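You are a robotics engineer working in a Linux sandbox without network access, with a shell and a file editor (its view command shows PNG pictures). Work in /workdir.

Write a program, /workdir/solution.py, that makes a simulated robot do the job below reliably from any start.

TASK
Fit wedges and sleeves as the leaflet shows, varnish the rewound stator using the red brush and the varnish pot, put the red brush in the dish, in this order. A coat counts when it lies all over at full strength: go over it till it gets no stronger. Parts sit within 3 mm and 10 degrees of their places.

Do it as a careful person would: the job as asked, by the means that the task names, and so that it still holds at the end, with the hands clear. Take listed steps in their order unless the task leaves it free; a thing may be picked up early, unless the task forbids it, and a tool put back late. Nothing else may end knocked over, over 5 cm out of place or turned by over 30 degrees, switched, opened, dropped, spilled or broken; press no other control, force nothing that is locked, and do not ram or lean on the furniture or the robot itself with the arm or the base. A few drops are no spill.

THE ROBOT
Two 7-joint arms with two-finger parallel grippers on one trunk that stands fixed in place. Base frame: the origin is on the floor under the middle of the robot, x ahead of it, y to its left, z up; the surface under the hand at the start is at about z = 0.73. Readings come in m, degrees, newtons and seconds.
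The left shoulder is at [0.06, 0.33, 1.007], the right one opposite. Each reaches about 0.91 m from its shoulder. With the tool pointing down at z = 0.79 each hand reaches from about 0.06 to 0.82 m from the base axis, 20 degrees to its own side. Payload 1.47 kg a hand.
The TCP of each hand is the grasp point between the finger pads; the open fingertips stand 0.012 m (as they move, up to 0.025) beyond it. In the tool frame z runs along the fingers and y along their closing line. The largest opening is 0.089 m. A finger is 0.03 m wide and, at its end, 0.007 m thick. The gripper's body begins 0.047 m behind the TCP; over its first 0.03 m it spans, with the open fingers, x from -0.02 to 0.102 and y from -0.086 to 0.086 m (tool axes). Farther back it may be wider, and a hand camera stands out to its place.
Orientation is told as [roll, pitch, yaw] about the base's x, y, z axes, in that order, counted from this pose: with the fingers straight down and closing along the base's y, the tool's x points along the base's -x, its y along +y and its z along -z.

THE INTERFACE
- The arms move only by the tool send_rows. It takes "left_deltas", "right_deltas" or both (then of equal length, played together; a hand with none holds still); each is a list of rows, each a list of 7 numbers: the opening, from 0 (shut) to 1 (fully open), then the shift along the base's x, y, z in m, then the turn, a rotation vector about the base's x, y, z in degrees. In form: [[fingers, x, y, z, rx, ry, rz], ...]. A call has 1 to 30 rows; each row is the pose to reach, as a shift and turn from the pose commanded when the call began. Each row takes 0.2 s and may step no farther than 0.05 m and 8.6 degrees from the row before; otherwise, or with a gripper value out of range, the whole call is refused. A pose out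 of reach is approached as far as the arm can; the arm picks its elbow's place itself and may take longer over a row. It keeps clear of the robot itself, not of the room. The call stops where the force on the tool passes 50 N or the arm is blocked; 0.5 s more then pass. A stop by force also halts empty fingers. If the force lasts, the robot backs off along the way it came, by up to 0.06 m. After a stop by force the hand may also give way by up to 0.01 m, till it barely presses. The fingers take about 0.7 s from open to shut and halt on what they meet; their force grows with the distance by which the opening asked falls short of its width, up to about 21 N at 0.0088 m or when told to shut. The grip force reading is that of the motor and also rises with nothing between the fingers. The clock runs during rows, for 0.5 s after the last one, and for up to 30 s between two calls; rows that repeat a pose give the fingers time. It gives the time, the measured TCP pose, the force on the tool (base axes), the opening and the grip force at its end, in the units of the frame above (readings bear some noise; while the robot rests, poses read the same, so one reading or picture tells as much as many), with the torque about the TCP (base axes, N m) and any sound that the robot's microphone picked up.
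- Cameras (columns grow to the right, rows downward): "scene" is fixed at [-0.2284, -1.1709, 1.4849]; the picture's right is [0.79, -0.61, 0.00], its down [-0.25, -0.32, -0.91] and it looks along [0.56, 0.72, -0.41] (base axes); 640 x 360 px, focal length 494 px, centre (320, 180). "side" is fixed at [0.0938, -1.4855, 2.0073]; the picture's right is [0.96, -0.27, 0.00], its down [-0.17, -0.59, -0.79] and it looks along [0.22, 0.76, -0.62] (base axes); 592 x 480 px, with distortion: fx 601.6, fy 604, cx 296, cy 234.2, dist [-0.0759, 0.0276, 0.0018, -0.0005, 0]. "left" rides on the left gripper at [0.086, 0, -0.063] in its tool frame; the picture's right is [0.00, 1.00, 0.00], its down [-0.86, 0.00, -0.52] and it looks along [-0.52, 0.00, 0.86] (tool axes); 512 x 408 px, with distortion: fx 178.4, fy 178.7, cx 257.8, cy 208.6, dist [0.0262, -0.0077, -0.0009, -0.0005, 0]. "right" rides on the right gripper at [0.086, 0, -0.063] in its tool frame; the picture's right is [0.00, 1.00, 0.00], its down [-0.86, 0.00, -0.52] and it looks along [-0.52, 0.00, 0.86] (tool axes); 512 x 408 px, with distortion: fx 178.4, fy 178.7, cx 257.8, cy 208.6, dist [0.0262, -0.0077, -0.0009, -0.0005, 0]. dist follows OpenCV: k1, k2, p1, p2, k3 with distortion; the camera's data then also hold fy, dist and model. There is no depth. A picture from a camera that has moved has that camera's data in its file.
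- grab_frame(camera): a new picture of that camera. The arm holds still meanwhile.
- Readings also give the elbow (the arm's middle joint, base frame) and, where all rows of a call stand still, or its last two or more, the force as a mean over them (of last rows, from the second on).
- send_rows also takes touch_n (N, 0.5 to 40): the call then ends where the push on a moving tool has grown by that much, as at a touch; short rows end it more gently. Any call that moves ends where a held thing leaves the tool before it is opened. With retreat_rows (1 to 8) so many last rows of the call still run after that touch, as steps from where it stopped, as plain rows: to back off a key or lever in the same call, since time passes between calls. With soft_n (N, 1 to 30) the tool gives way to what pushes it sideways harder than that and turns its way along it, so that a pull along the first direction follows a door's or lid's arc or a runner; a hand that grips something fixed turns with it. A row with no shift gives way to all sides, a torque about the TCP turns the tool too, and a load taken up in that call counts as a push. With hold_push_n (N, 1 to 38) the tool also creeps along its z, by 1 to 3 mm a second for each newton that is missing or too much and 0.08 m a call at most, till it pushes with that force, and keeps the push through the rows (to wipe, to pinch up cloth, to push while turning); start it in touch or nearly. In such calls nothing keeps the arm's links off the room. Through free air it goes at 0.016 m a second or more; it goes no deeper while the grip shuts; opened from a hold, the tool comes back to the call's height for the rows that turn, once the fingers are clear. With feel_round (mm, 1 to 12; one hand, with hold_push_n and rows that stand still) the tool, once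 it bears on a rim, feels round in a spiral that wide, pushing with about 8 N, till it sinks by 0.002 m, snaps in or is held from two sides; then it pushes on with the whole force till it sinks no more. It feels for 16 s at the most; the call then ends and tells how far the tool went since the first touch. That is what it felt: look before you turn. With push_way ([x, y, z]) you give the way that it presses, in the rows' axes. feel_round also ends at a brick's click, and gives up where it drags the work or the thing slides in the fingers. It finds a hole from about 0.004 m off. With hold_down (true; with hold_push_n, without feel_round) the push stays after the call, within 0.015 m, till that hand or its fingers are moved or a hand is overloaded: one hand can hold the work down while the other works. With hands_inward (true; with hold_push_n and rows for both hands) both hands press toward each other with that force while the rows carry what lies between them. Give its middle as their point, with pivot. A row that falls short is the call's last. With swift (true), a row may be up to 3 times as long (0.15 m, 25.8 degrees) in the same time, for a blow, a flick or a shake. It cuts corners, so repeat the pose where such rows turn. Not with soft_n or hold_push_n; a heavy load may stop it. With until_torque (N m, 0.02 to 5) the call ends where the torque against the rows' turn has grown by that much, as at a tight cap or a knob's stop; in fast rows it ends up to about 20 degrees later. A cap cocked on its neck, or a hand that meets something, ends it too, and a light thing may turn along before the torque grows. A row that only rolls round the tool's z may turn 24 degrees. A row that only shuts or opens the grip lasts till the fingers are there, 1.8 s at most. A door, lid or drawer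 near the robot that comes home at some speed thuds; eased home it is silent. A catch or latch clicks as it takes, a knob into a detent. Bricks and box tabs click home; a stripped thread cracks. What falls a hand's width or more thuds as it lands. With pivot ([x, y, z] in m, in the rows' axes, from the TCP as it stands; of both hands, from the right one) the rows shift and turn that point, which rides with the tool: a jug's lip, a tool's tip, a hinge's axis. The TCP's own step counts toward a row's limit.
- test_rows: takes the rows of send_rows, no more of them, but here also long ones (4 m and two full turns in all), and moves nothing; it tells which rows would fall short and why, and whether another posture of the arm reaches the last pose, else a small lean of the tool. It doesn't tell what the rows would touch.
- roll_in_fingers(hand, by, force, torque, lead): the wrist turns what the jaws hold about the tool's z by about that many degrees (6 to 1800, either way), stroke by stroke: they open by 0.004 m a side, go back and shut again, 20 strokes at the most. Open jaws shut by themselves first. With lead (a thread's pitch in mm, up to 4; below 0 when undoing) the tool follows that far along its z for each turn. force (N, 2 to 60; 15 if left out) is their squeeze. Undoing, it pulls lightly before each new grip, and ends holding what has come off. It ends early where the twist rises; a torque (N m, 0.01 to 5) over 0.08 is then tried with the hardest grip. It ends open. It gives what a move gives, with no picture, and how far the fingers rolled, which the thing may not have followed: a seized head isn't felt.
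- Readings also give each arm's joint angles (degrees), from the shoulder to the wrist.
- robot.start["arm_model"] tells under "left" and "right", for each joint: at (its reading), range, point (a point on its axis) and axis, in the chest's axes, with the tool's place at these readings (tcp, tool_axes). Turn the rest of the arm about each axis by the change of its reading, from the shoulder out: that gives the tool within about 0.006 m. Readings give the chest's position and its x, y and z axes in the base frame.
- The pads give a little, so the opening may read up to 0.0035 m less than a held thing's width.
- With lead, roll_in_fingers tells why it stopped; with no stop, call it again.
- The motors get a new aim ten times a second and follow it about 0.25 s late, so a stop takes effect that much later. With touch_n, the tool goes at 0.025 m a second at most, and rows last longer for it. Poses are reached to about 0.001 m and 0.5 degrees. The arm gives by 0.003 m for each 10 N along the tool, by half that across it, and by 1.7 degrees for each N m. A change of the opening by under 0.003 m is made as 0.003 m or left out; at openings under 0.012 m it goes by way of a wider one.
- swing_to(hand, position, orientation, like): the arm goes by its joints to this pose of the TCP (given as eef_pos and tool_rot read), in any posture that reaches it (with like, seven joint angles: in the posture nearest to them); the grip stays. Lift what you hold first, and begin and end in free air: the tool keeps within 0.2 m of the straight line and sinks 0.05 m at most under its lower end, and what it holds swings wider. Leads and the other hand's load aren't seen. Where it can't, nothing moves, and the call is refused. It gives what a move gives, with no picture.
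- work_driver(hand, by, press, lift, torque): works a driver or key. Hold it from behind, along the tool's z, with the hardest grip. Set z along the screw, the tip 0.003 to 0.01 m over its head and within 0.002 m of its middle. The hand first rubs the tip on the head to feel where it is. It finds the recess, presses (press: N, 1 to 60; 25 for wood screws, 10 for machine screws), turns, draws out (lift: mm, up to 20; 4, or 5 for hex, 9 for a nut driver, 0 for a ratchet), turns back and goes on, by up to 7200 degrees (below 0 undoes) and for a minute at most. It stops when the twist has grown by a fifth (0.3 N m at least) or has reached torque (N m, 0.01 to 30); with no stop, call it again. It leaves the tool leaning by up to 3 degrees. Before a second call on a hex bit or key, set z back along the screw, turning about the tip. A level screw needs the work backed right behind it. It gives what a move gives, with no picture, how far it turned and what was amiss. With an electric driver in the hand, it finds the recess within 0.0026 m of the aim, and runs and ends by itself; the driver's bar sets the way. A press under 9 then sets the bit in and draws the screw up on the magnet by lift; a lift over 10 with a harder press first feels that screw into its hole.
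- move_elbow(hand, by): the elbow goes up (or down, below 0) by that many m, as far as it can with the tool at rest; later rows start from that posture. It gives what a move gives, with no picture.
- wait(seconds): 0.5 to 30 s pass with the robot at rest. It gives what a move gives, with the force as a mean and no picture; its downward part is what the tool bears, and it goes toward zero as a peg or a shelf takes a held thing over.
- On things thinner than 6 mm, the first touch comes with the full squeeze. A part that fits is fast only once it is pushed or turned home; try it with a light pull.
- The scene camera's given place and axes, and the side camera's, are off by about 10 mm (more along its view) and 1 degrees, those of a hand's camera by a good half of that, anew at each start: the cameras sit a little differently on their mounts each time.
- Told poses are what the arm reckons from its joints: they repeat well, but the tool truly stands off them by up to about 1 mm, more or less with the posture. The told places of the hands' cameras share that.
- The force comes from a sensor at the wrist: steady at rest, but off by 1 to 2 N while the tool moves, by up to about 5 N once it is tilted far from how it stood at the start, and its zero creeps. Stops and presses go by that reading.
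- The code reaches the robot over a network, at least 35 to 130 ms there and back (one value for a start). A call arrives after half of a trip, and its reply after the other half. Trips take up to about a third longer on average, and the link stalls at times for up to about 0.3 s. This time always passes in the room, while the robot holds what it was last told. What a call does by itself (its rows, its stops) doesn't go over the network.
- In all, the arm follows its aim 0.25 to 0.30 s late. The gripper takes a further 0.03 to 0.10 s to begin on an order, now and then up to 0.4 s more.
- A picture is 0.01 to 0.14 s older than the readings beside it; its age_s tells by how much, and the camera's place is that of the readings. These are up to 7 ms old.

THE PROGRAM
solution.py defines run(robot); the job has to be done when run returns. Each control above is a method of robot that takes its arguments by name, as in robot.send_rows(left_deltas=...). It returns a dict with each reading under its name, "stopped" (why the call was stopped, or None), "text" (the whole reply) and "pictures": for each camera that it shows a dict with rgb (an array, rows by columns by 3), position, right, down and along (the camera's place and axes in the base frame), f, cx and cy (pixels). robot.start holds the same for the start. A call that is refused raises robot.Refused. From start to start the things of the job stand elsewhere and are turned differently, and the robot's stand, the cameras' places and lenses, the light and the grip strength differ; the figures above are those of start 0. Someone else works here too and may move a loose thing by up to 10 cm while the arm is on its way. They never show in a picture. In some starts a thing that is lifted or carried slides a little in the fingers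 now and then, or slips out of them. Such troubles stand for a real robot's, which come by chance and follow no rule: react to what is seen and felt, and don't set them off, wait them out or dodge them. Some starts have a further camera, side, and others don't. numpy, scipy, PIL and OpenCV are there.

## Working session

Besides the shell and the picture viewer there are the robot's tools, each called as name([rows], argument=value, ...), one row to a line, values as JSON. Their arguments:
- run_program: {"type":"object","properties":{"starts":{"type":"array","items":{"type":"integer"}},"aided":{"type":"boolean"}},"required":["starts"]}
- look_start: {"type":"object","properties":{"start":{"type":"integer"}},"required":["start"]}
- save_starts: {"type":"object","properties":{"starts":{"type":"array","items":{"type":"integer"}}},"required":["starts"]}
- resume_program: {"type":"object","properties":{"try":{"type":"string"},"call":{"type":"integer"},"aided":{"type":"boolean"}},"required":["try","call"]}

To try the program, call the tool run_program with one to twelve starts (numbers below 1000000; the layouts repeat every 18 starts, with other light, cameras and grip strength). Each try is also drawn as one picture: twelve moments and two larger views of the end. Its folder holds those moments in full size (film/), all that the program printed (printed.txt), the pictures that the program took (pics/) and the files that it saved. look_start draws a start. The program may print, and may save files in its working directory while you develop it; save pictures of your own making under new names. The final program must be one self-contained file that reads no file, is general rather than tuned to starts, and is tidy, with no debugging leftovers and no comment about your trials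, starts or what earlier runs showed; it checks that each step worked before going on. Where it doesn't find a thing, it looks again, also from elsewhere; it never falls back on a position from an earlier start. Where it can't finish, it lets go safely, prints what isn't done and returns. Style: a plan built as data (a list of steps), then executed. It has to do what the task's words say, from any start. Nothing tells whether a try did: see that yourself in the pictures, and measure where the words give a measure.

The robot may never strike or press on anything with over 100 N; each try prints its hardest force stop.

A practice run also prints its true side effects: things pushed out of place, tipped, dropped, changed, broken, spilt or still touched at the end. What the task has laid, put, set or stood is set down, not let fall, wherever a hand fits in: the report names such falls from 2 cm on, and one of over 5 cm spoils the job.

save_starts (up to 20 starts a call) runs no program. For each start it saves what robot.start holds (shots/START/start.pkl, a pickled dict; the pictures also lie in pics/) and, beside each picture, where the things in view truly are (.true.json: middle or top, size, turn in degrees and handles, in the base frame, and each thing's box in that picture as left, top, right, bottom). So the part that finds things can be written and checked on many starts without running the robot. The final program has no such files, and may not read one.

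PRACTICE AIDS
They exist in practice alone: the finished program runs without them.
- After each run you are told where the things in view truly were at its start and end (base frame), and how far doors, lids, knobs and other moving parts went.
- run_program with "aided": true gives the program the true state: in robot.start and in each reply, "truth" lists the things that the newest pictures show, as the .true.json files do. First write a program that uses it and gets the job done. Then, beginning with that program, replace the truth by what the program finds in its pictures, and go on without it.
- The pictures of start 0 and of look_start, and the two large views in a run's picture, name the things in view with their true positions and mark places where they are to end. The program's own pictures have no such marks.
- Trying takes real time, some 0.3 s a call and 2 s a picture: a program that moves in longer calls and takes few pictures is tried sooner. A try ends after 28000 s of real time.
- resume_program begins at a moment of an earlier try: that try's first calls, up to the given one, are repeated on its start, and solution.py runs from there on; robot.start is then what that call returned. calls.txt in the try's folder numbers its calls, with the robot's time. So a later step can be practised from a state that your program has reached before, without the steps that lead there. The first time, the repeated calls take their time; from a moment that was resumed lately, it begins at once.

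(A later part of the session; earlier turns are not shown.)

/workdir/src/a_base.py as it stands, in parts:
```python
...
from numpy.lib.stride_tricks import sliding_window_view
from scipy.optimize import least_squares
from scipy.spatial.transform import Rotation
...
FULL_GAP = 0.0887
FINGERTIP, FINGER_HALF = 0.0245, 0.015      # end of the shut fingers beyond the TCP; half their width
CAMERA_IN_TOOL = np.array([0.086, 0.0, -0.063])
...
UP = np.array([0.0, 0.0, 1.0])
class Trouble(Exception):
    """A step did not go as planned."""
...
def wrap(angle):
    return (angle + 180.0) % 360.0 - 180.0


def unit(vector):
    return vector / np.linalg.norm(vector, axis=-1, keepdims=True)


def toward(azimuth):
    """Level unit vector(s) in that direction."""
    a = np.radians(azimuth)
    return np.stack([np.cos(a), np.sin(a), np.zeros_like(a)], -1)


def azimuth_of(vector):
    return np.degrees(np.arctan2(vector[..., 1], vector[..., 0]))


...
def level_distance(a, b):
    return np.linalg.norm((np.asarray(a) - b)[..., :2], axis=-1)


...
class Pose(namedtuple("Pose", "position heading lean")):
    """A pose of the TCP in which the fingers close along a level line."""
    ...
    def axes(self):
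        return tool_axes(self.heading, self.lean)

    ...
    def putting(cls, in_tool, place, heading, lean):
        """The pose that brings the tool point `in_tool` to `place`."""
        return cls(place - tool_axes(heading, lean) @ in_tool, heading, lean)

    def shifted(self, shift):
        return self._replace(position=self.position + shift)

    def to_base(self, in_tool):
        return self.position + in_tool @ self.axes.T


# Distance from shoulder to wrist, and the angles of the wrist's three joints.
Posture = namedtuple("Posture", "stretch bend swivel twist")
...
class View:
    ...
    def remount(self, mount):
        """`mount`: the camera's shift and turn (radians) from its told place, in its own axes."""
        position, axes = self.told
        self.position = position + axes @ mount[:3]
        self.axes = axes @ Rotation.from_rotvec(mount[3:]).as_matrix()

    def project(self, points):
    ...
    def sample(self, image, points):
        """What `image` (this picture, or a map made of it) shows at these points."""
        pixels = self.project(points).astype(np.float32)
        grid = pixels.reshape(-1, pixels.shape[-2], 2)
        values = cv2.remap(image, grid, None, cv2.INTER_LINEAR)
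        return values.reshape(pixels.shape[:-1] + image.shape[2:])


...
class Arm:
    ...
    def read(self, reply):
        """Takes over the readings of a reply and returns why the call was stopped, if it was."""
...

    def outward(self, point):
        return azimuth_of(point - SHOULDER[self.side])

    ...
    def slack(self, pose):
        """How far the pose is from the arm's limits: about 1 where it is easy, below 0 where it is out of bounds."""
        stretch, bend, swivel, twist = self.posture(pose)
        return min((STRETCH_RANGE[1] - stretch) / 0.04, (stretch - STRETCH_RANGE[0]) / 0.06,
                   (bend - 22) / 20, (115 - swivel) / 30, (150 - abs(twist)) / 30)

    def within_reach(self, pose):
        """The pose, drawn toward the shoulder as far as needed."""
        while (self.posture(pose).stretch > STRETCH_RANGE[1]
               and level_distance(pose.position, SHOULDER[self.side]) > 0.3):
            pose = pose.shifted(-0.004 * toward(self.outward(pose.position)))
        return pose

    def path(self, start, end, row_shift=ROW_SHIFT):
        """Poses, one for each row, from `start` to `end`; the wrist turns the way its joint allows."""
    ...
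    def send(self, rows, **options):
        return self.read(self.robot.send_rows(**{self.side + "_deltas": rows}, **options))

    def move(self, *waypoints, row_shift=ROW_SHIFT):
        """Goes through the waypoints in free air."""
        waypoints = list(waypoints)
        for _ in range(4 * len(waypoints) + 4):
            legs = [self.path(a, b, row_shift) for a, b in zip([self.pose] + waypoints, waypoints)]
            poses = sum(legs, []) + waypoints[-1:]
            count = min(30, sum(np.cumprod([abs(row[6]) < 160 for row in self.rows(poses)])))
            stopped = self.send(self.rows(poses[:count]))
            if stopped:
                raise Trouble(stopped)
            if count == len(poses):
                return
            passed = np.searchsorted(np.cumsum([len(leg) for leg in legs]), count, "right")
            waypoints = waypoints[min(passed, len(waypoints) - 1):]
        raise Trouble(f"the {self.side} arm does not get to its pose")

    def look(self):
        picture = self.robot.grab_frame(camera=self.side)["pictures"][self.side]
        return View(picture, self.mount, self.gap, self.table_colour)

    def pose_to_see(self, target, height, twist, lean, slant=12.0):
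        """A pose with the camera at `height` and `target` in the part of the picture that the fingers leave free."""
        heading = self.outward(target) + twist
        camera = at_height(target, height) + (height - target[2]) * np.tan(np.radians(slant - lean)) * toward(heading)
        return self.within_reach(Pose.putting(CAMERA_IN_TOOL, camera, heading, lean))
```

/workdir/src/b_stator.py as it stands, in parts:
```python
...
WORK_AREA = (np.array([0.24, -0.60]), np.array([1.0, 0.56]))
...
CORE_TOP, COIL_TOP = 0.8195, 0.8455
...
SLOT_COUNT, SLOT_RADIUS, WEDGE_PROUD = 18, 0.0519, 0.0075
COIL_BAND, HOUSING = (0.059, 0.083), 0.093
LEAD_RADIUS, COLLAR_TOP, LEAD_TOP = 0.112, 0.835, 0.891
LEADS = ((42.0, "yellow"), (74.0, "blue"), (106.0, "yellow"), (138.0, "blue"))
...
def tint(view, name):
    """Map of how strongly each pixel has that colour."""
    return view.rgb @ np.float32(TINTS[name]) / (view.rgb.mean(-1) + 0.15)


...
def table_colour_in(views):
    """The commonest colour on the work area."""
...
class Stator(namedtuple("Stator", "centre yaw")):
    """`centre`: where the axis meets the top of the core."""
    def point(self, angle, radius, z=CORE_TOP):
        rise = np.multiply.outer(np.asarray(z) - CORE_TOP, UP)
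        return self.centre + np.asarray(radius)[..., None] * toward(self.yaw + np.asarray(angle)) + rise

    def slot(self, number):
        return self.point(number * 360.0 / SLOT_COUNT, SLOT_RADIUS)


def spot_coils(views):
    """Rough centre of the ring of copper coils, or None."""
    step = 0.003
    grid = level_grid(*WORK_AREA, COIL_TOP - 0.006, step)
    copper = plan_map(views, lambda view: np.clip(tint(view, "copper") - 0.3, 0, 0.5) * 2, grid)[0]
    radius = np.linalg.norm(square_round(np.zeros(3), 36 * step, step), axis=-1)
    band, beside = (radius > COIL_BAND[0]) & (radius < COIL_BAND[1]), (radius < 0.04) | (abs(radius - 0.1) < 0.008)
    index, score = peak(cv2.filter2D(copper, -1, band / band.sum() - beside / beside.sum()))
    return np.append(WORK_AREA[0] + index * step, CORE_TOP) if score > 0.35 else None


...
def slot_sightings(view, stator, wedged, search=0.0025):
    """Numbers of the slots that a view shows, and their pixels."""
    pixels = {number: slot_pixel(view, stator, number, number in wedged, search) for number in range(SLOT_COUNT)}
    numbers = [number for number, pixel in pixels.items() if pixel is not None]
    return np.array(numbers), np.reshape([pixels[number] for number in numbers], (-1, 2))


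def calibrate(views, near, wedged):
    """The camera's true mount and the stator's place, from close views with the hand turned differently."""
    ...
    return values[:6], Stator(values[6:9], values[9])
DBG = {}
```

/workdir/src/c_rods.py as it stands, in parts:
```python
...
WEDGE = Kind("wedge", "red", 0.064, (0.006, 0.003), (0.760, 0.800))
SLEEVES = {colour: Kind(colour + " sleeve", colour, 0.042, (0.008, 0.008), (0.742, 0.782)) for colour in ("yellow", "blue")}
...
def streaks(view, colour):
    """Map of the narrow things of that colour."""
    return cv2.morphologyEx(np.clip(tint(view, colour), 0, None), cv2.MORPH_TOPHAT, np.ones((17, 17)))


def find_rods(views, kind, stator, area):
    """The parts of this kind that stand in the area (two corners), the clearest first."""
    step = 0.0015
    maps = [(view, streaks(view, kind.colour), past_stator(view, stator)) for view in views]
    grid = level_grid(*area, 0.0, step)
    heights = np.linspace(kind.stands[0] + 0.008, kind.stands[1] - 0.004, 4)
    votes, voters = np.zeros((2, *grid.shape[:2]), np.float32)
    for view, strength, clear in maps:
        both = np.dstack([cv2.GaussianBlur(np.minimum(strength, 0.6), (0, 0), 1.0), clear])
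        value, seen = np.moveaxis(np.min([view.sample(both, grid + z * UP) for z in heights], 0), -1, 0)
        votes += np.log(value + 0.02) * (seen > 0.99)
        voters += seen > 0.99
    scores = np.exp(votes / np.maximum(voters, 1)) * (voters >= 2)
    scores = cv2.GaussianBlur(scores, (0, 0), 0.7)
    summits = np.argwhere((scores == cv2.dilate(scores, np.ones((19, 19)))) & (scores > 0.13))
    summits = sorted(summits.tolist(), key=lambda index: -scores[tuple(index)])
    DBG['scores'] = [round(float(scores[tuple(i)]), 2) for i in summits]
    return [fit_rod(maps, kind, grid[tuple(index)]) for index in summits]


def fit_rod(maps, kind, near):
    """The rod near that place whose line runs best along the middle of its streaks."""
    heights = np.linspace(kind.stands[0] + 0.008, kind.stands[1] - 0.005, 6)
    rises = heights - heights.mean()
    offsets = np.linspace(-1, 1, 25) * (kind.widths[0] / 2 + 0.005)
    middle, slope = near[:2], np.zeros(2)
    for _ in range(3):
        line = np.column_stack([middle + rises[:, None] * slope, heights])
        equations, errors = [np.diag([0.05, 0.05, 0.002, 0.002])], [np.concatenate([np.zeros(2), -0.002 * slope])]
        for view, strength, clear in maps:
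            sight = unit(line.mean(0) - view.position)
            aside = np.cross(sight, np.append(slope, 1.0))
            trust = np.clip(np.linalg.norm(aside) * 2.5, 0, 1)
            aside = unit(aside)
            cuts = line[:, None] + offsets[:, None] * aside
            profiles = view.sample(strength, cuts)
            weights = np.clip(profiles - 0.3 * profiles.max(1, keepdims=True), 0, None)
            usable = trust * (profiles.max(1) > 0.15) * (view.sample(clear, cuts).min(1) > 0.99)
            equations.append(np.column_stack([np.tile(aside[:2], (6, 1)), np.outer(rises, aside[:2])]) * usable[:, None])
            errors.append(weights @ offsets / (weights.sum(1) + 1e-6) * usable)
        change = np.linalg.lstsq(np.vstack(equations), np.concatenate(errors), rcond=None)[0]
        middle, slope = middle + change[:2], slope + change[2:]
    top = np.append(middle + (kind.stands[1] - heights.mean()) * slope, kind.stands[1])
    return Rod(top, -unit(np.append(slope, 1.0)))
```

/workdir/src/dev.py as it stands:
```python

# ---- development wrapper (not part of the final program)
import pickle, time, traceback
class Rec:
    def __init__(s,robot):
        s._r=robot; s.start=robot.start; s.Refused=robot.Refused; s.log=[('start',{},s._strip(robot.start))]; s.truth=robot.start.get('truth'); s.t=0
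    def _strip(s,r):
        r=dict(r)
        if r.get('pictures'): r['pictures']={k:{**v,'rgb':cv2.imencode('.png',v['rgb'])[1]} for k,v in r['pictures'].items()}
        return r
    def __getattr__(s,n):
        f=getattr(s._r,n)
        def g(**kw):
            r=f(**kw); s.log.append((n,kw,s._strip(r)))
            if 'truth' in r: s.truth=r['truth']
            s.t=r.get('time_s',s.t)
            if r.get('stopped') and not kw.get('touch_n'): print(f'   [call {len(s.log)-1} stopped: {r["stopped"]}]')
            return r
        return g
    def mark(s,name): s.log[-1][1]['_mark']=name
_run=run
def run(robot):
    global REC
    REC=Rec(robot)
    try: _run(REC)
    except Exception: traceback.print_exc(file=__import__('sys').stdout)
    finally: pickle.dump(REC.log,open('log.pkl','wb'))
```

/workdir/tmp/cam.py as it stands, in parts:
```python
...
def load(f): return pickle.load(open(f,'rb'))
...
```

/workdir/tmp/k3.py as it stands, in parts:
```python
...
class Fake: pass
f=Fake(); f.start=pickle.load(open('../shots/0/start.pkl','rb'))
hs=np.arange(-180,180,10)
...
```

```bash
cd /workdir; python - <<'E'
import pickle
s=pickle.load(open('shots/0/start.pkl','rb'))
print(s['arm_model']['left']['range'],s['arm_model']['right']['range'])
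s=open('src/a_base.py').read()
a=s.index("    def move(self"); b=s.index("    def look(self")
s=s[:a]+'''    def stay(self, count=2):
        """Holds the pose for some rows, as the fingers go to their opening."""
        return self.send([[float(np.clip(self.opening / FULL_GAP, 0, 1))] + [0.0] * 6] * count)

    def set_fingers(self, opening):
        self.opening = opening
        self.stay(4)

    def move(self, *waypoints, row_shift=ROW_SHIFT):
        """Goes through the waypoints in free air."""
        waypoints = list(waypoints)
        for _ in range(4 * len(waypoints) + 4):
            legs = [self.path(a, b, row_shift) for a, b in zip([self.pose] + waypoints, waypoints)]
            rows = self.rows(sum(legs, []) + waypoints[-1:])
            askew = np.array(self.rows([self.pose])[0][4:])
            if np.linalg.norm(askew) > 0.55:
                count = int(np.linalg.norm(askew) / self.ROW_TURN) + 1
                legs[0] = [self.pose] * count + legs[0]
                rows = [rows[0][:1] + [0.0] * 3 + (askew * (k + 1) / count).tolist() for k in range(count)] + rows
            count = min(30, sum(np.cumprod([abs(row[6]) < 160 for row in rows])))
            stopped = self.send(rows[:count])
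            if stopped:
                raise Trouble(stopped)
            if count == len(rows):
                break
            passed = np.searchsorted(np.cumsum([len(leg) for leg in legs]), count, "right")
            waypoints = waypoints[min(passed, len(waypoints) - 1):]
        last = self.rows(waypoints[-1:])[0]
        if np.linalg.norm(last[1:4]) > 0.006 or np.linalg.norm(last[4:]) > 3:
            raise Trouble(f"the {self.side} arm does not get to its pose")

    def settle(self, pose, point=np.zeros(3), within=0.0005):
        """Corrects what a move has left, till the tool point `point` stands where the pose has it."""
        for _ in range(3):
            if level_distance(self.position + self.axes @ point, pose.to_base(point)) < within:
                return
            self.move(pose)

    def feel_along(self, shift, force):
        """Goes slowly by `shift`; true if a touch ended that."""
        count = min(30, int(np.linalg.norm(shift) / 0.001) + 1)
        opening = float(np.clip(self.opening / FULL_GAP, 0, 1))
        rows = [[opening, *(shift * (k + 1) / count).tolist(), 0.0, 0.0, 0.0] for k in range(count)]
        return bool(self.send(rows, touch_n=force))

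'''+s[b:]
s=s.replace('''# Distance from shoulder to wrist, and''','''def gripper_boxes(gap):
    """Low and high corners, in the tool frame, of boxes that hold the gripper."""
    half = gap / 2
    boxes = [[(-FINGER_HALF, -half - 0.008, 0.012), (FINGER_HALF, half + 0.008, FINGERTIP)],
             [(-FINGER_HALF, -half - 0.013, -0.016), (FINGER_HALF, half + 0.013, 0.012)],
             [(-FINGER_HALF, -half - 0.035, -0.03), (FINGER_HALF, half + 0.035, -0.016)],
             [(-FINGER_HALF, -half / 1.5 - 0.058, -0.047), (FINGER_HALF, half / 1.5 + 0.058, -0.03)],
             [(-0.036, -0.056, -0.25), (0.036, 0.056, -0.047)],
             [(-0.055, -0.02, -0.12), (0.0, 0.02, -0.078)],
             [(0.0, -0.025, -0.10), (0.107, 0.025, -0.063)]]
    return np.moveaxis(np.array(boxes), 1, 0)


def clearance(pose, gap, obstacles):
    """Least distance between the gripper and these points."""
    low, high = gripper_boxes(gap)
    points = ((obstacles - pose.position) @ pose.axes)[:, None]
    return np.linalg.norm(np.maximum(0, np.maximum(low - points, points - high)), axis=-1).min()


# Distance from shoulder to wrist, and''')
s=s.replace("from scipy.optimize import least_squares","from scipy.optimize import least_squares, linear_sum_assignment")
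open('src/a_base.py','w').write(s)

s=open('src/b_stator.py').read()
s=s.replace('''        return self.point(number * 360.0 / SLOT_COUNT, SLOT_RADIUS)
''','''        return self.point(number * 360.0 / SLOT_COUNT, SLOT_RADIUS)

    def coils(self):
        """Points on the top of the coils and the housing."""
        round_it = np.arange(0.0, 360.0, 3.0)[:, None]
        radii, heights = np.array([0.060, 0.065, 0.072, 0.083, HOUSING]), np.array([COIL_TOP] * 4 + [0.83])
        return self.point(round_it, radii, heights).reshape(-1, 3)

    def leads(self, but=None):
        """Points on the leads."""
        angles = np.array([angle for angle, _ in LEADS if angle != but])[:, None]
        return self.point(angles, LEAD_RADIUS, np.linspace(0.80, LEAD_TOP, 16)).reshape(-1, 3)
''')
s=s.replace("DBG = {}",'''

def refit(view, stator, wedged):
    """The stator shifted to where a close view shows it."""
    numbers, pixels = slot_sightings(view, stator, wedged, 0.004)
    if len(numbers) < 4:
        raise Trouble("the stator is not where it was")

    def misfit(change):
        moved = Stator(stator.centre + np.append(change[:2], 0) / 1000, stator.yaw + change[2])
        return np.append((view.project(moved.slot(numbers)) - pixels).ravel(), change[2])

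    fit = least_squares(misfit, np.zeros(3), loss="soft_l1", f_scale=0.3)
    DBG['refit'] = (len(numbers), fit.x.round(2), round(float(np.median(abs(fit.fun))), 2))
    if np.median(abs(fit.fun)) > 0.7 or abs(fit.x[2]) > 1.5:
        raise Trouble("the stator is not where it was")
    return Stator(stator.centre + np.append(fit.x[:2], 0) / 1000, stator.yaw + fit.x[2])
DBG = {}''')
open('src/b_stator.py','w').write(s)

s=open('src/c_rods.py').read()
a=s.index("    votes, voters = np.zeros"); b=s.index("    scores = cv2.GaussianBlur(scores")
s=s[:a]+'''    layers = [np.dstack([cv2.GaussianBlur(np.minimum(strength, 0.6), (0, 0), 1.0), clear]) for _, strength, clear in maps]
    scores = np.zeros(grid.shape[:2], np.float32)
    for slope in slopes:
        votes, voters = np.zeros((2, *grid.shape[:2]), np.float32)
        for view, layer in zip(views, layers):
            samples = [view.sample(layer, grid + np.append((z - heights.mean()) * np.array(slope), z)) for z in heights]
            value, seen = np.moveaxis(np.min(samples, 0), -1, 0)
            votes += np.log(value + 0.02) * (seen > 0.99)
            voters += seen > 0.99
        scores = np.maximum(scores, np.exp(votes / np.maximum(voters, 1)) * (voters >= 2))
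'''+s[b:]
s=s.replace("def find_rods(views, kind, stator, area):","def find_rods(views, kind, stator, area, slopes=((0, 0), (0.09, 0), (-0.09, 0), (0, 0.09), (0, -0.09))):")
s=s.replace("[np.diag([0.05, 0.05, 0.002, 0.002])], [np.concatenate([np.zeros(2), -0.002 * slope])]","[np.diag([0.4, 0.4, 0.002, 0.002])], [np.append(0.4 * (near[:2] - middle), -0.002 * slope)]")
s+='''

def spot_rack(views, kind, stator):
    """Rough middle of the parts of this kind, or None."""
    tops = np.array([rod.top for rod in find_rods(views, kind, stator, WORK_AREA, slopes=[(0, 0)])])
    if len(tops) == 0:
        return None
    close = level_distance(tops[:, None], tops) < (0.1 if kind is WEDGE else 0.05)
    group = tops[close[(close @ (1 - 0.03 * np.arange(len(tops)))).argmax()]]
    return (group.min(0) + group.max(0)) / 2


def rod_is_there(view, kind, rod):
    """Whether the picture shows the part where it is expected."""
    down = np.linspace(0.004, 0.03, 8)[:, None, None] * rod.down
    aside = np.linspace(-0.002, 0.002, 3)[:, None] * unit(np.cross(rod.top - view.position, rod.down))
    return np.median(view.sample(streaks(view, kind.colour), rod.top + down + aside).max(1)) > 0.2


# How a part sits in the hand, in the tool frame: the middle of its free end, and its direction toward that.
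Hold = namedtuple("Hold", "kind tip down gap")


def tip_in_view(view, pose, hold):
    """Where the picture puts the free end of the held part in the tool frame, if it has not slid; or None."""
    forward, aside = np.arange(-0.012, 0.02, 0.0003), np.linspace(-0.009, 0.009, 37)
    strip = hold.tip + forward[:, None, None] * [1, 0, 0] + aside[:, None] * [0, 1, 0]
    strength = view.sample(np.clip(tint(view, hold.kind.colour), 0, None), pose.to_base(strip))
    DBG['strip'] = view.sample(view.rgb, pose.to_base(strip))
    profile = cv2.blur(strength, (5, 3)).max(1)
    level = np.percentile(profile, 85)
    inside = np.flatnonzero(profile > 0.5 * level)
    if level < 0.25 or inside[-1] > len(forward) - 8:
        return None
    end = inside[-1]
    reach = np.interp(-0.5 * level, -profile[end:end + 2], forward[end:end + 2])
    across = np.clip(strength[max(end - 10, 0):end].mean(0) - 0.3 * level, 0, None)
    half_depth = (sum(hold.kind.widths) - hold.gap) / 2
    return hold.tip + [reach - half_depth, across @ aside / across.sum(), 0.0]
'''
open('src/c_rods.py','w').write(s)
E
cat > src/e_fit.py <<'E'


# ------------------------------------------------------ fitting the small parts
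OVERLAP, EXIT_POINT = 0.013, np.array([0.005, 0.0, FINGERTIP])    # how much of a part the fingers take, and where
CARRY_HEIGHT = LEAD_TOP + 0.018     # of the lower end of a carried part
PARK = {"left": Pose(np.array([0.36, 0.40, 1.10]), 0.0, 0.0), "right": Pose(np.array([0.36, -0.40, 1.10]), 0.0, 0.0)}
SURVEY = {"left": [((0.42, 0.08, 1.15), -130, 0), ((0.55, 0.04, 1.15), -70, 25), ((0.55, 0.30, 1.10), 0, 20),
                   ((0.50, -0.10, 1.15), -30, 25)],
          "right": [((0.42, -0.25, 1.15), 130, 0), ((0.55, -0.22, 1.15), 70, 25), ((0.60, -0.36, 1.15), 0, 25),
                    ((0.48, -0.02, 1.15), 30, 20)]}    # place of the camera, twist and lean

# Where a part goes: `mouth` is where its lower end enters, `number` the slot or the lead's angle.
Seat = namedtuple("Seat", "kind number mouth")
# One way to get a part to its seat: the pose that takes it, how it then sits, and the hand's turn at the seat.
Transfer = namedtuple("Transfer", "score rod pick hold heading lean")


def hold_for(kind, lean, gap):
    """The hold with which the part hangs straight down from a hand that leans so."""
    down = np.array([-np.sin(np.radians(lean)), 0.0, np.cos(np.radians(lean))])
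    return Hold(kind, EXIT_POINT + (kind.length - OVERLAP) * down, down, gap)


def pick_pose(rod, hold, heading, lean):
    """The pose that takes a standing part with this hold. The pads right it sideways, about its foot."""
    ahead = toward(heading)
    down = unit((rod.down @ ahead) * ahead - UP)
    foot = rod.top + 0.8 * hold.kind.length * rod.down
    tilt = np.degrees(np.arcsin(down @ ahead))
    return Pose.putting(hold.tip, foot + 0.2 * hold.kind.length * down, heading, lean + tilt)


class Fitter:
    """Fits wedges and sleeves with one arm."""

    def __init__(self, arm):
        self.arm = arm
        self.stator, self.views = None, []
        self.wedged = set(range(1, SLOT_COUNT, 2))
        self.rods, self.rack_yaw = {}, 0.0
        self.transfer = None

    def survey_pose(self, camera, twist, lean):
        camera = np.array(camera)
        return self.arm.within_reach(Pose.putting(CAMERA_IN_TOOL, camera, self.arm.outward(camera) + twist, lean))

    def look_from(self, pose):
        self.arm.move(pose)
        return self.arm.look()

    def find_stator(self):
        arm = self.arm
        arm.opening, near, self.views = 0.0, None, []
        for spot in SURVEY[arm.side]:
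            self.views.append(self.look_from(self.survey_pose(*spot)))
            if len(self.views) == 2:
                arm.table_colour = table_colour_in(self.views)
                for view in self.views:
                    view.rgb /= arm.table_colour
            near = spot_coils(self.views) if len(self.views) > 1 else None
            if near is not None:
                break
        else:
            raise Trouble("the stator is not to be seen")
        close = [self.look_from(arm.pose_to_see(near, height, twist, lean))
                 for height, twist, lean in ((1.01, -100, 5), (1.04, -50, 25), (1.0, 0, 5), (1.04, 50, 25), (1.01, 100, 5))]
        arm.mount, self.stator = calibrate(close, near, self.wedged)
        self.views += close
        for view in self.views:
            view.remount(arm.mount)
        LOG('stator', self.stator.centre.round(4), round(self.stator.yaw, 1), (arm.mount * 1000).round(1), DBG['n'])

    def find_parts(self, *kinds):
        arm = self.arm
        arm.opening = 0.0
        spots = [spot_rack(self.views, kind, self.stator) for kind in kinds]
        middle = np.mean([spot for spot in spots if spot is not None], 0)
        views = [self.look_from(arm.pose_to_see(middle, 1.02, twist, lean, slant))
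                 for twist, lean, slant in ((65, 15, 0), (0, 15, 22), (-65, 15, 0))]
        self.views += views
        for kind in kinds:
            self.rods[kind] = find_rods(views, kind, self.stator, (middle[:2] - 0.11, middle[:2] + 0.11))
            LOG('rods', kind.name, DBG['scores'])

    def seat(self, kind, number, stator=None):
        stator = stator or self.stator
        return Seat(kind, number, stator.slot(number) if kind is WEDGE else stator.point(number, LEAD_RADIUS, LEAD_TOP))

    def ways_to_pick(self, kind, rod):
        """The best pose to take this part for each hold: {(width between the pads, lean): (score, pose, hold)}."""
        others = [other.top + depth * other.down for rods in self.rods.values() for other in rods if other is not rod
                  for depth in (0.0, 0.006, 0.012, 0.018)]
        obstacles = np.vstack([self.stator.coils(), self.stator.leads(), *others])
        ways = {}
        for turn in (0, 90, -90) if kind is WEDGE else (0, 30, -30, 60, -60):
            for lean in (0, 10, 20, 30):
                hold = hold_for(kind, lean, kind.widths[turn != 0])
                pose = pick_pose(rod, hold, self.rack_yaw + turn, lean)
                raised = pose.shifted(0.075 * UP)
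                score = min(self.arm.slack(pose), self.arm.slack(raised),
                            (clearance(pose, hold.gap + 0.016, obstacles) - 0.005) / 0.01)
                if score > ways.get((hold.gap, lean), (-np.inf,))[0]:
                    ways[hold.gap, lean] = score, pose, hold
        return ways

    def ways_to_seat(self, seat):
        """The best heading at the seat for each hold: {(width between the pads, lean): (score, heading)}."""
        if seat.kind is WEDGE:
            radial = azimuth_of(seat.mouth - self.stator.centre)
            headings = [(WEDGE.widths[quarter % 2], radial + 90.0 * quarter) for quarter in range(4)]
        else:
            headings = [(seat.kind.widths[0], self.arm.outward(seat.mouth) + twist) for twist in (0, 30, -30)]
        ways = {}
        for gap, heading in headings:
            for lean in (0, 10, 20, 30):
                hover = Pose.putting(hold_for(seat.kind, lean, gap).tip, self.hover_point(seat), heading, lean)
                score = min(self.arm.slack(hover), self.arm.slack(hover.shifted(-0.05 * UP)))
                if score > ways.get((gap, lean), (-np.inf,))[0]:
                    ways[gap, lean] = score, heading
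        return ways

    @staticmethod
    def hover_point(seat):
        return seat.mouth + 0.012 * UP

    def choose(self, seats):
        """The transfer to the first of these seats that leaves good ones for the others."""
        kind = seats[0].kind
        picks = [self.ways_to_pick(kind, rod) for rod in self.rods[kind]]
        table = []
        for seat in seats:
            ways = self.ways_to_seat(seat)
            table.append([max((Transfer(min(pick[key][0], ways[key][0], 0.5) - 0.01 * abs(key[1] - 20) - 0.1 * (key[0] < 0.005),
                                        rod, *pick[key][1:], ways[key][1], key[1]) for key in pick),
                              key=lambda transfer: transfer.score) for rod, pick in zip(self.rods[kind], picks)])
        costs = np.exp(-3 * np.array([[transfer.score for transfer in row] for row in table]))
        return table[0][linear_sum_assignment(costs[:len(picks)])[1][0]]

    def carry_pose(self, pose, hold):
        """The pose over this one in which the part passes over everything."""
        return self.arm.within_reach(pose.shifted(max(0.0, CARRY_HEIGHT - pose.to_base(hold.tip)[2]) * UP))

    def pick(self, transfer):
        arm, hold, pose = self.arm, transfer.hold, transfer.pick
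        along = pose.axes @ hold.down
        arm.opening = hold.gap + 0.016
        before = pose.shifted(-0.03 * along)
        arm.move(self.carry_pose(arm.pose, hold), self.carry_pose(pose, hold), before)
        there = rod_is_there(arm.look(), hold.kind, transfer.rod); MARK('pre')
        if not there:
            raise Trouble(f"the {hold.kind.name} is not where it was")
        arm.move(pose, row_shift=0.01)
        arm.settle(pose)
        arm.set_fingers(0.0)
        if abs(arm.gap - hold.gap) > 0.0013:
            raise Trouble(f"the {hold.kind.name} is not in the fingers")
        self.rods[hold.kind] = [rod for rod in self.rods[hold.kind] if rod is not transfer.rod]
        self.transfer = transfer
        arm.move(before, row_shift=0.006)
        arm.move(before.shifted(0.04 * UP), self.carry_pose(pose, hold))

    def check_tip(self):
        """Measures where the free end of the held part is, against bare table."""
        arm, transfer = self.arm, self.transfer
        view = arm.look(); MARK('tip')
        tip = tip_in_view(view, arm, transfer.hold)
        LOG('tip', None if tip is None else ((tip - transfer.hold.tip) * 1000).round(1), TRUE(arm, transfer.hold))

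    def insert(self, seat):
        arm, transfer = self.arm, self.transfer
        hold = transfer.hold
        at = lambda point: Pose.putting(hold.tip, point, transfer.heading, transfer.lean)
        hover = at(self.hover_point(seat))
        arm.move(self.carry_pose(hover, hold), hover)
        view = arm.look(); MARK('hover')
        try:
            seat = self.seat(seat.kind, seat.number, refit(view, self.stator, self.wedged))
        except Trouble as e:
            LOG(e)
        LOG('refit', DBG.get('refit'), TRUE(arm, hold))
        close = at(seat.mouth + 0.004 * UP)
        arm.move(close, row_shift=0.004)
        arm.settle(close, hold.tip)
        LOG('err', ((arm.position + arm.axes @ hold.tip - close.to_base(hold.tip)) * 1000).round(1))
        depth = 0.05
        obstacles = np.vstack([self.stator.coils(), self.stator.leads(but=seat.number)])
        while clearance(at(seat.mouth - depth * UP), hold.gap + 0.01, obstacles) < 0.003:
            depth -= 0.001
        for way in (0.012, depth - 0.008):
            if arm.feel_along(-way * UP, 6.0):
                LOG('touch', round((arm.position + arm.axes @ hold.tip - seat.mouth)[2] * 1000, 1), arm.force)
                break
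        LOG('depth', round(depth, 3), arm.force, TRUE(arm, hold))
        arm.set_fingers(hold.gap + 0.01)
        self.transfer = None
        arm.move(hover.shifted(0.0 * UP), row_shift=0.015)
        arm.look(); MARK('after')
        if seat.kind is WEDGE:
            self.wedged.add(seat.number)

    def fit(self, seats):
        transfer = self.choose(seats)
        LOG('---', seats[0].kind.name, seats[0].number, 'score', round(transfer.score, 2), 'gap', transfer.hold.gap, 'lean', transfer.lean,
            'twist', round(wrap(transfer.heading - self.arm.outward(seats[0].mouth))))
        self.pick(transfer)
        self.check_tip()
        self.insert(seats[0])
E
cat > src/x_run1.py <<'E'
def run(robot):
    L=Arm(robot,'left'); R=Arm(robot,'right'); R.opening=0
    R.move(PARK['right'])
    F=Fitter(L); F.find_stator(); F.find_parts(WEDGE)
    slots=list(range(0,18,2))
    for i in range(9): F.fit([F.seat(WEDGE,k) for k in slots[i:]])
    L.move(L.within_reach(L.pose.shifted(0.08*UP)))
    F.find_parts(*SLEEVES.values())
    for c in ('yellow','blue'):
        leads=[a for a,k in LEADS if k==c]
        for i in range(2): F.fit([F.seat(SLEEVES[c],a) for a in leads[i:]])
    L.move(L.within_reach(L.pose.shifted(0.08*UP)),L.pose_to_see(F.stator.centre,1.04,0,20)); L.look(); MARK('end')
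    L.move(PARK['left'])
E
cat >> src/dev.py <<'E'
_LOGF=open('log.txt','w')
def LOG(*a): print(len(REC.log)-1,*a,file=_LOGF,flush=True)
def MARK(name): REC.mark(f'{name}_{len(REC.log)-1}')
def TRUE(arm,hold):
    """true tip minus believed tip (tool frame), from the nearest true thing of that kind"""
    if not REC.truth: return ''
    arm.stay(1)
    mid=arm.position+arm.axes@(hold.tip-hold.down*hold.kind.length/2)
    ts=[t for t in REC.truth if hold.kind.name in t['name']]
    if not ts: return 'true:none'
    t=min(ts,key=lambda t:np.linalg.norm(t['centre']-mid))
    return f"true centre off {((t['centre']-mid)@arm.axes*1000).round(1)} tilt {t.get('tilt')}"
E
cat > b.sh <<'E'
#!/bin/bash
cd /workdir/src; cat [a-w]_*.py $1 dev.py > ../solution.py; python -m py_compile ../solution.py
E
chmod +x b.sh; python - <<'E'
s=open('/workdir/src/a_base.py').read()
s=s.replace('''    def outward(self''','''    def to_base(self, in_tool):
        return self.position + in_tool @ self.axes.T

    def outward(self''')
open('/workdir/src/a_base.py','w').write(s)
E
./b.sh x_run1.py
```

```text
[[-175.0, 175.0], [-116.0, 118.0], [-175.0, 175.0], [-3.0, 181.0], [-175.0, 175.0], [-95.0, 178.0], [-175.0, 175.0]] [[-175.0, 175.0], [-116.0, 118.0], [-175.0, 175.0], [-3.0, 181.0], [-175.0, 175.0], [-95.0, 178.0], [-175.0, 175.0]]
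```

run_program(starts=[0], aided=true)

```text
start 0: the program ran to its end; ended at 456 s after 288 calls; force stops 0; side effects: none; picture: runs/020_start0/film.png
truly, at the start (base frame, m): slot wedge middle [0.538, 0.231, 0.768], turned 0.0 degrees; slot wedge middle [0.538, 0.195, 0.768], turned 0.0 degrees; slot wedge middle [0.578, 0.231, 0.768], turned 0.0 degrees; yellow sleeve middle [0.4, 0.249, 0.761], turned -90.0 degrees; blue sleeve middle [0.4, 0.177, 0.761], turned -90.0 degrees; yellow sleeve middle [0.4, 0.213, 0.761], turned -90.0 degrees; blue sleeve middle [0.4, 0.141, 0.761], turned -90.0 degrees; red brush middle [0.381, -0.341, 0.737], turned 135.0 degrees; rewound stator middle [0.454, -0.025, 0.812], turned -162.0 degrees; varnish pot middle [0.621, -0.261, 0.761], turned -121.0 degrees; dish top [0.6, -0.409, 0.734], turned -106.0 degrees
truly, at the end (base frame, m): slot wedge middle [0.502, -0.018, 0.795], turned -3.0 degrees; slot wedge middle [0.489, -0.05, 0.795], turned 138.0 degrees; slot wedge middle [0.427, 0.03, 0.795], turned 118.0 degrees; slot wedge middle [0.462, 0.035, 0.795], turned -100.0 degrees; slot wedge middle [0.492, 0.016, 0.795], turned 38.0 degrees; slot wedge middle [0.403, 0.003, 0.795], turned -19.0 degrees; slot wedge middle [0.424, -0.06, 0.795], turned -122.0 degrees; slot wedge middle [0.402, -0.032, 0.795], turned 16.0 degrees; slot wedge middle [0.458, -0.067, 0.795], turned 98.0 degrees; yellow sleeve middle [0.513, -0.109, 0.856], turned -177.0 degrees; blue sleeve middle [0.554, -0.061, 0.856], turned -169.0 degrees; yellow sleeve middle [0.395, -0.113, 0.856], turned 175.0 degrees; blue sleeve middle [0.455, -0.129, 0.856], turned 145.0 degrees; red brush middle [0.381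, -0.341, 0.737], turned 135.0 degrees; rewound stator middle [0.454, -0.025, 0.812], turned -162.0 degrees; varnish pot middle [0.621, -0.261, 0.761], turned -121.0 degrees
```

```bash
cd /workdir; cut -c1-170 runs/020_start0/log.txt
```

```text
16 stator [ 0.4517 -0.0164  0.8198] 197.9 [ 3.8  2.9  1.7 -0.9  1.6  0. ] [13, 18, 18, 18, 17]
22 rods wedge [0.42, 0.41, 0.41, 0.41, 0.39, 0.31, 0.27, 0.25, 0.23]
22 --- wedge 0 score 0.4 gap 0.006 lean 10 twist 65
30 tip [14.5  1.9  0. ] true centre off [-0.7  0.2  0.2] tilt 6
33 refit (16, array([0.26, 0.03, 0.03]), 0.06) true centre off [-0.4  0.3 -0.4] tilt 1
34 err [-0.4 -0.   0.1]
37 depth 0.018 [-0.1  0.5  0.2] true centre off [-0.5 -0.2  0.3] tilt 0
40 --- wedge 2 score 0.4 gap 0.006 lean 10 twist -75
51 tip [-1.4  0.6  0. ] true centre off [-1.2 -0.   0.6] tilt 6
53 the stator is not where it was
54 refit (16, array([0.26, 0.03, 0.03]), 0.06) true centre off [-1.   0.1  0.5] tilt 0
55 err [ 0.1  0.3 -0.1]
58 depth 0.023 [-0.3  0.3  0.3] true centre off [-1.1  0.5 -0.2] tilt 0
61 --- wedge 4 score 0.38 gap 0.003 lean 20 twist 53
70 tip [-0.8 -1.1  0. ] true centre off [-0.3 -0.4 -0.7] tilt 0
73 refit (6, array([-0.17, -0.37,  0.28]), 0.14) true centre off [ 0.1 -0.1 -0.1] tilt 1
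77 err [0.2 0.4 0.7]
80 depth 0.015 [0.3 0.3 0.3] true centre off [-0.5 -0.4 -0.3] tilt 0
83 --- wedge 6 score 0.34 gap 0.003 lean 20 twist 89
91 tip [0.7 1.1 0. ] true centre off [-1.  -0.2  0.7] tilt 0
94 refit (4, array([-0.35, -0.18,  0.02]), 0.1) true centre off [-0.6 -0.4  0.7] tilt 1
95 err [-0.   0.1 -0.3]
98 depth 0.015 [0.5 0.4 0.5] true centre off [-1.1 -0.6  0.8] tilt 1
101 --- wedge 8 score 0.4 gap 0.003 lean 20 twist -54
109 tip [-1.4 -1.3  0. ] true centre off [-1.4 -0.4 -0.5] tilt 0
112 refit (9, array([-0.56, -0.08, -0.11]), 0.18) true centre off [-1.6  0.1  0.2] tilt 0
115 err [-0.1  0.2  0.2]
118 depth 0.015 [ 0.  -0.4  0.3] true centre off [-1.3 -0.4 -0.4] tilt 0
121 --- wedge 10 score 0.4 gap 0.006 lean 10 twist 74
129 tip [-2.3  0.1  0. ] true centre off [-0.7 -0.3 -0.2] tilt 7
131 the stator is not where it was
132 refit (9, array([-0.56, -0.08, -0.11]), 0.18) true centre off [-0.9  0.3 -0.2] tilt 1
136 err [ 0.8  0.1 -0.6]
139 depth 0.023 [-1.1  1.1  0.2] true centre off [-0.8 -1.  -0.5] tilt 1
142 --- wedge 12 score 0.4 gap 0.006 lean 10 twist -66
152 tip [-1.1 -0.3  0. ] true centre off [-1.2 -0.2  0.6] tilt 6
155 refit (16, array([-0.34, -0.02,  0.  ]), 0.13) true centre off [-0.6 -0.3 -0.3] tilt 1
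156 err [ 0.2 -0.2 -0.1]
159 depth 0.018 [-0.1 -0.2  0.5] true centre off [-1.1  0.3 -0.1] tilt 1
162 --- wedge 14 score 0.4 gap 0.003 lean 20 twist 67
170 tip [-1.  -1.1  0. ] true centre off [-0.7 -0.7  0.7] tilt 0
173 refit (11, array([ 0.34, -0.16, -0.03]), 0.12) true centre off [-1.3 -0.3  0. ] tilt 0
174 err [ 0.4  0.1 -0.3]
177 depth 0.015 [0.5 0.  0.2] true centre off [-1.4  0.   0.4] tilt 0
180 --- wedge 16 score 0.4 gap 0.003 lean 20 twist -69
188 tip [-0.1 -0.6  0. ] true centre off [ 0.3 -0.1 -0.1] tilt 0
191 refit (12, array([-0.08,  0.  ,  0.07]), 0.08) true centre off [-0.   0.3  0.2] tilt 2
192 err [ 0.1 -0.3  0. ]
195 depth 0.015 [0.  0.3 0.4] true centre off [-0.5  0.  -0.6] tilt 1
205 rods yellow sleeve [0.49, 0.44]
205 rods blue sleeve [0.35, 0.35]
205 --- yellow sleeve 42.0 score 0.26 gap 0.008 lean 10 twist 30
213 tip [-1.2  0.8  0. ] true centre off [-0.2 -0.2  0.7] tilt 0
216 refit (10, array([-0.29,  0.65, -0.14]), 0.29) true centre off [-0.5 -0.2  0.6] tilt 1
220 err [ 0.4 -0.2  0.3]
223 depth 0.05 [0.1 0.1 0.2] true centre off [-0.5 -0.   0.3] tilt 1
226 --- yellow sleeve 106.0 score 0.47 gap 0.008 lean 20 twist 30
234 tip [-0.4  0.9  0. ] true centre off [-0.3  0.3 -0. ] tilt 1
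236 the stator is not where it was
237 refit (10, array([-0.29,  0.65, -0.14]), 0.29) true centre off [-0.1  0.   0. ] tilt 1
239 err [ 0.1 -0.1  0.4]
242 depth 0.05 [0.2 0.2 0.4] true centre off [-0.1 -0.2 -0.5] tilt 1
245 --- blue sleeve 74.0 score 0.23 gap 0.008 lean 0 twist 0
253 tip [-1.2  1.1  0. ] true centre off [0.6 0.2 0.1] tilt 0
256 refit (5, array([-0.87,  0.27,  0.04]), 0.2) true centre off [-0.1 -0.3  0.3] tilt 1
257 err [0.3 0.2 0.3]
260 depth 0.05 [0.  0.2 0.3] true centre off [-0.  -0.6 -0.2] tilt 1
263 --- blue sleeve 138.0 score 0.5 gap 0.008 lean 20 twist 30
274 tip [-0.9  1.1  0. ] true centre off [ 0.2 -0.4 -0.9] tilt 0
276 the stator is not where it was
277 refit (5, array([-0.87,  0.27,  0.04]), 0.2) true centre off [ 0.4  0.2 -0.4] tilt 0
279 err [ 0.1 -0.1  0.1]
282 depth 0.05 [0.  0.2 0.1] true centre off [-0.4 -0.1  0.3] tilt 0
```

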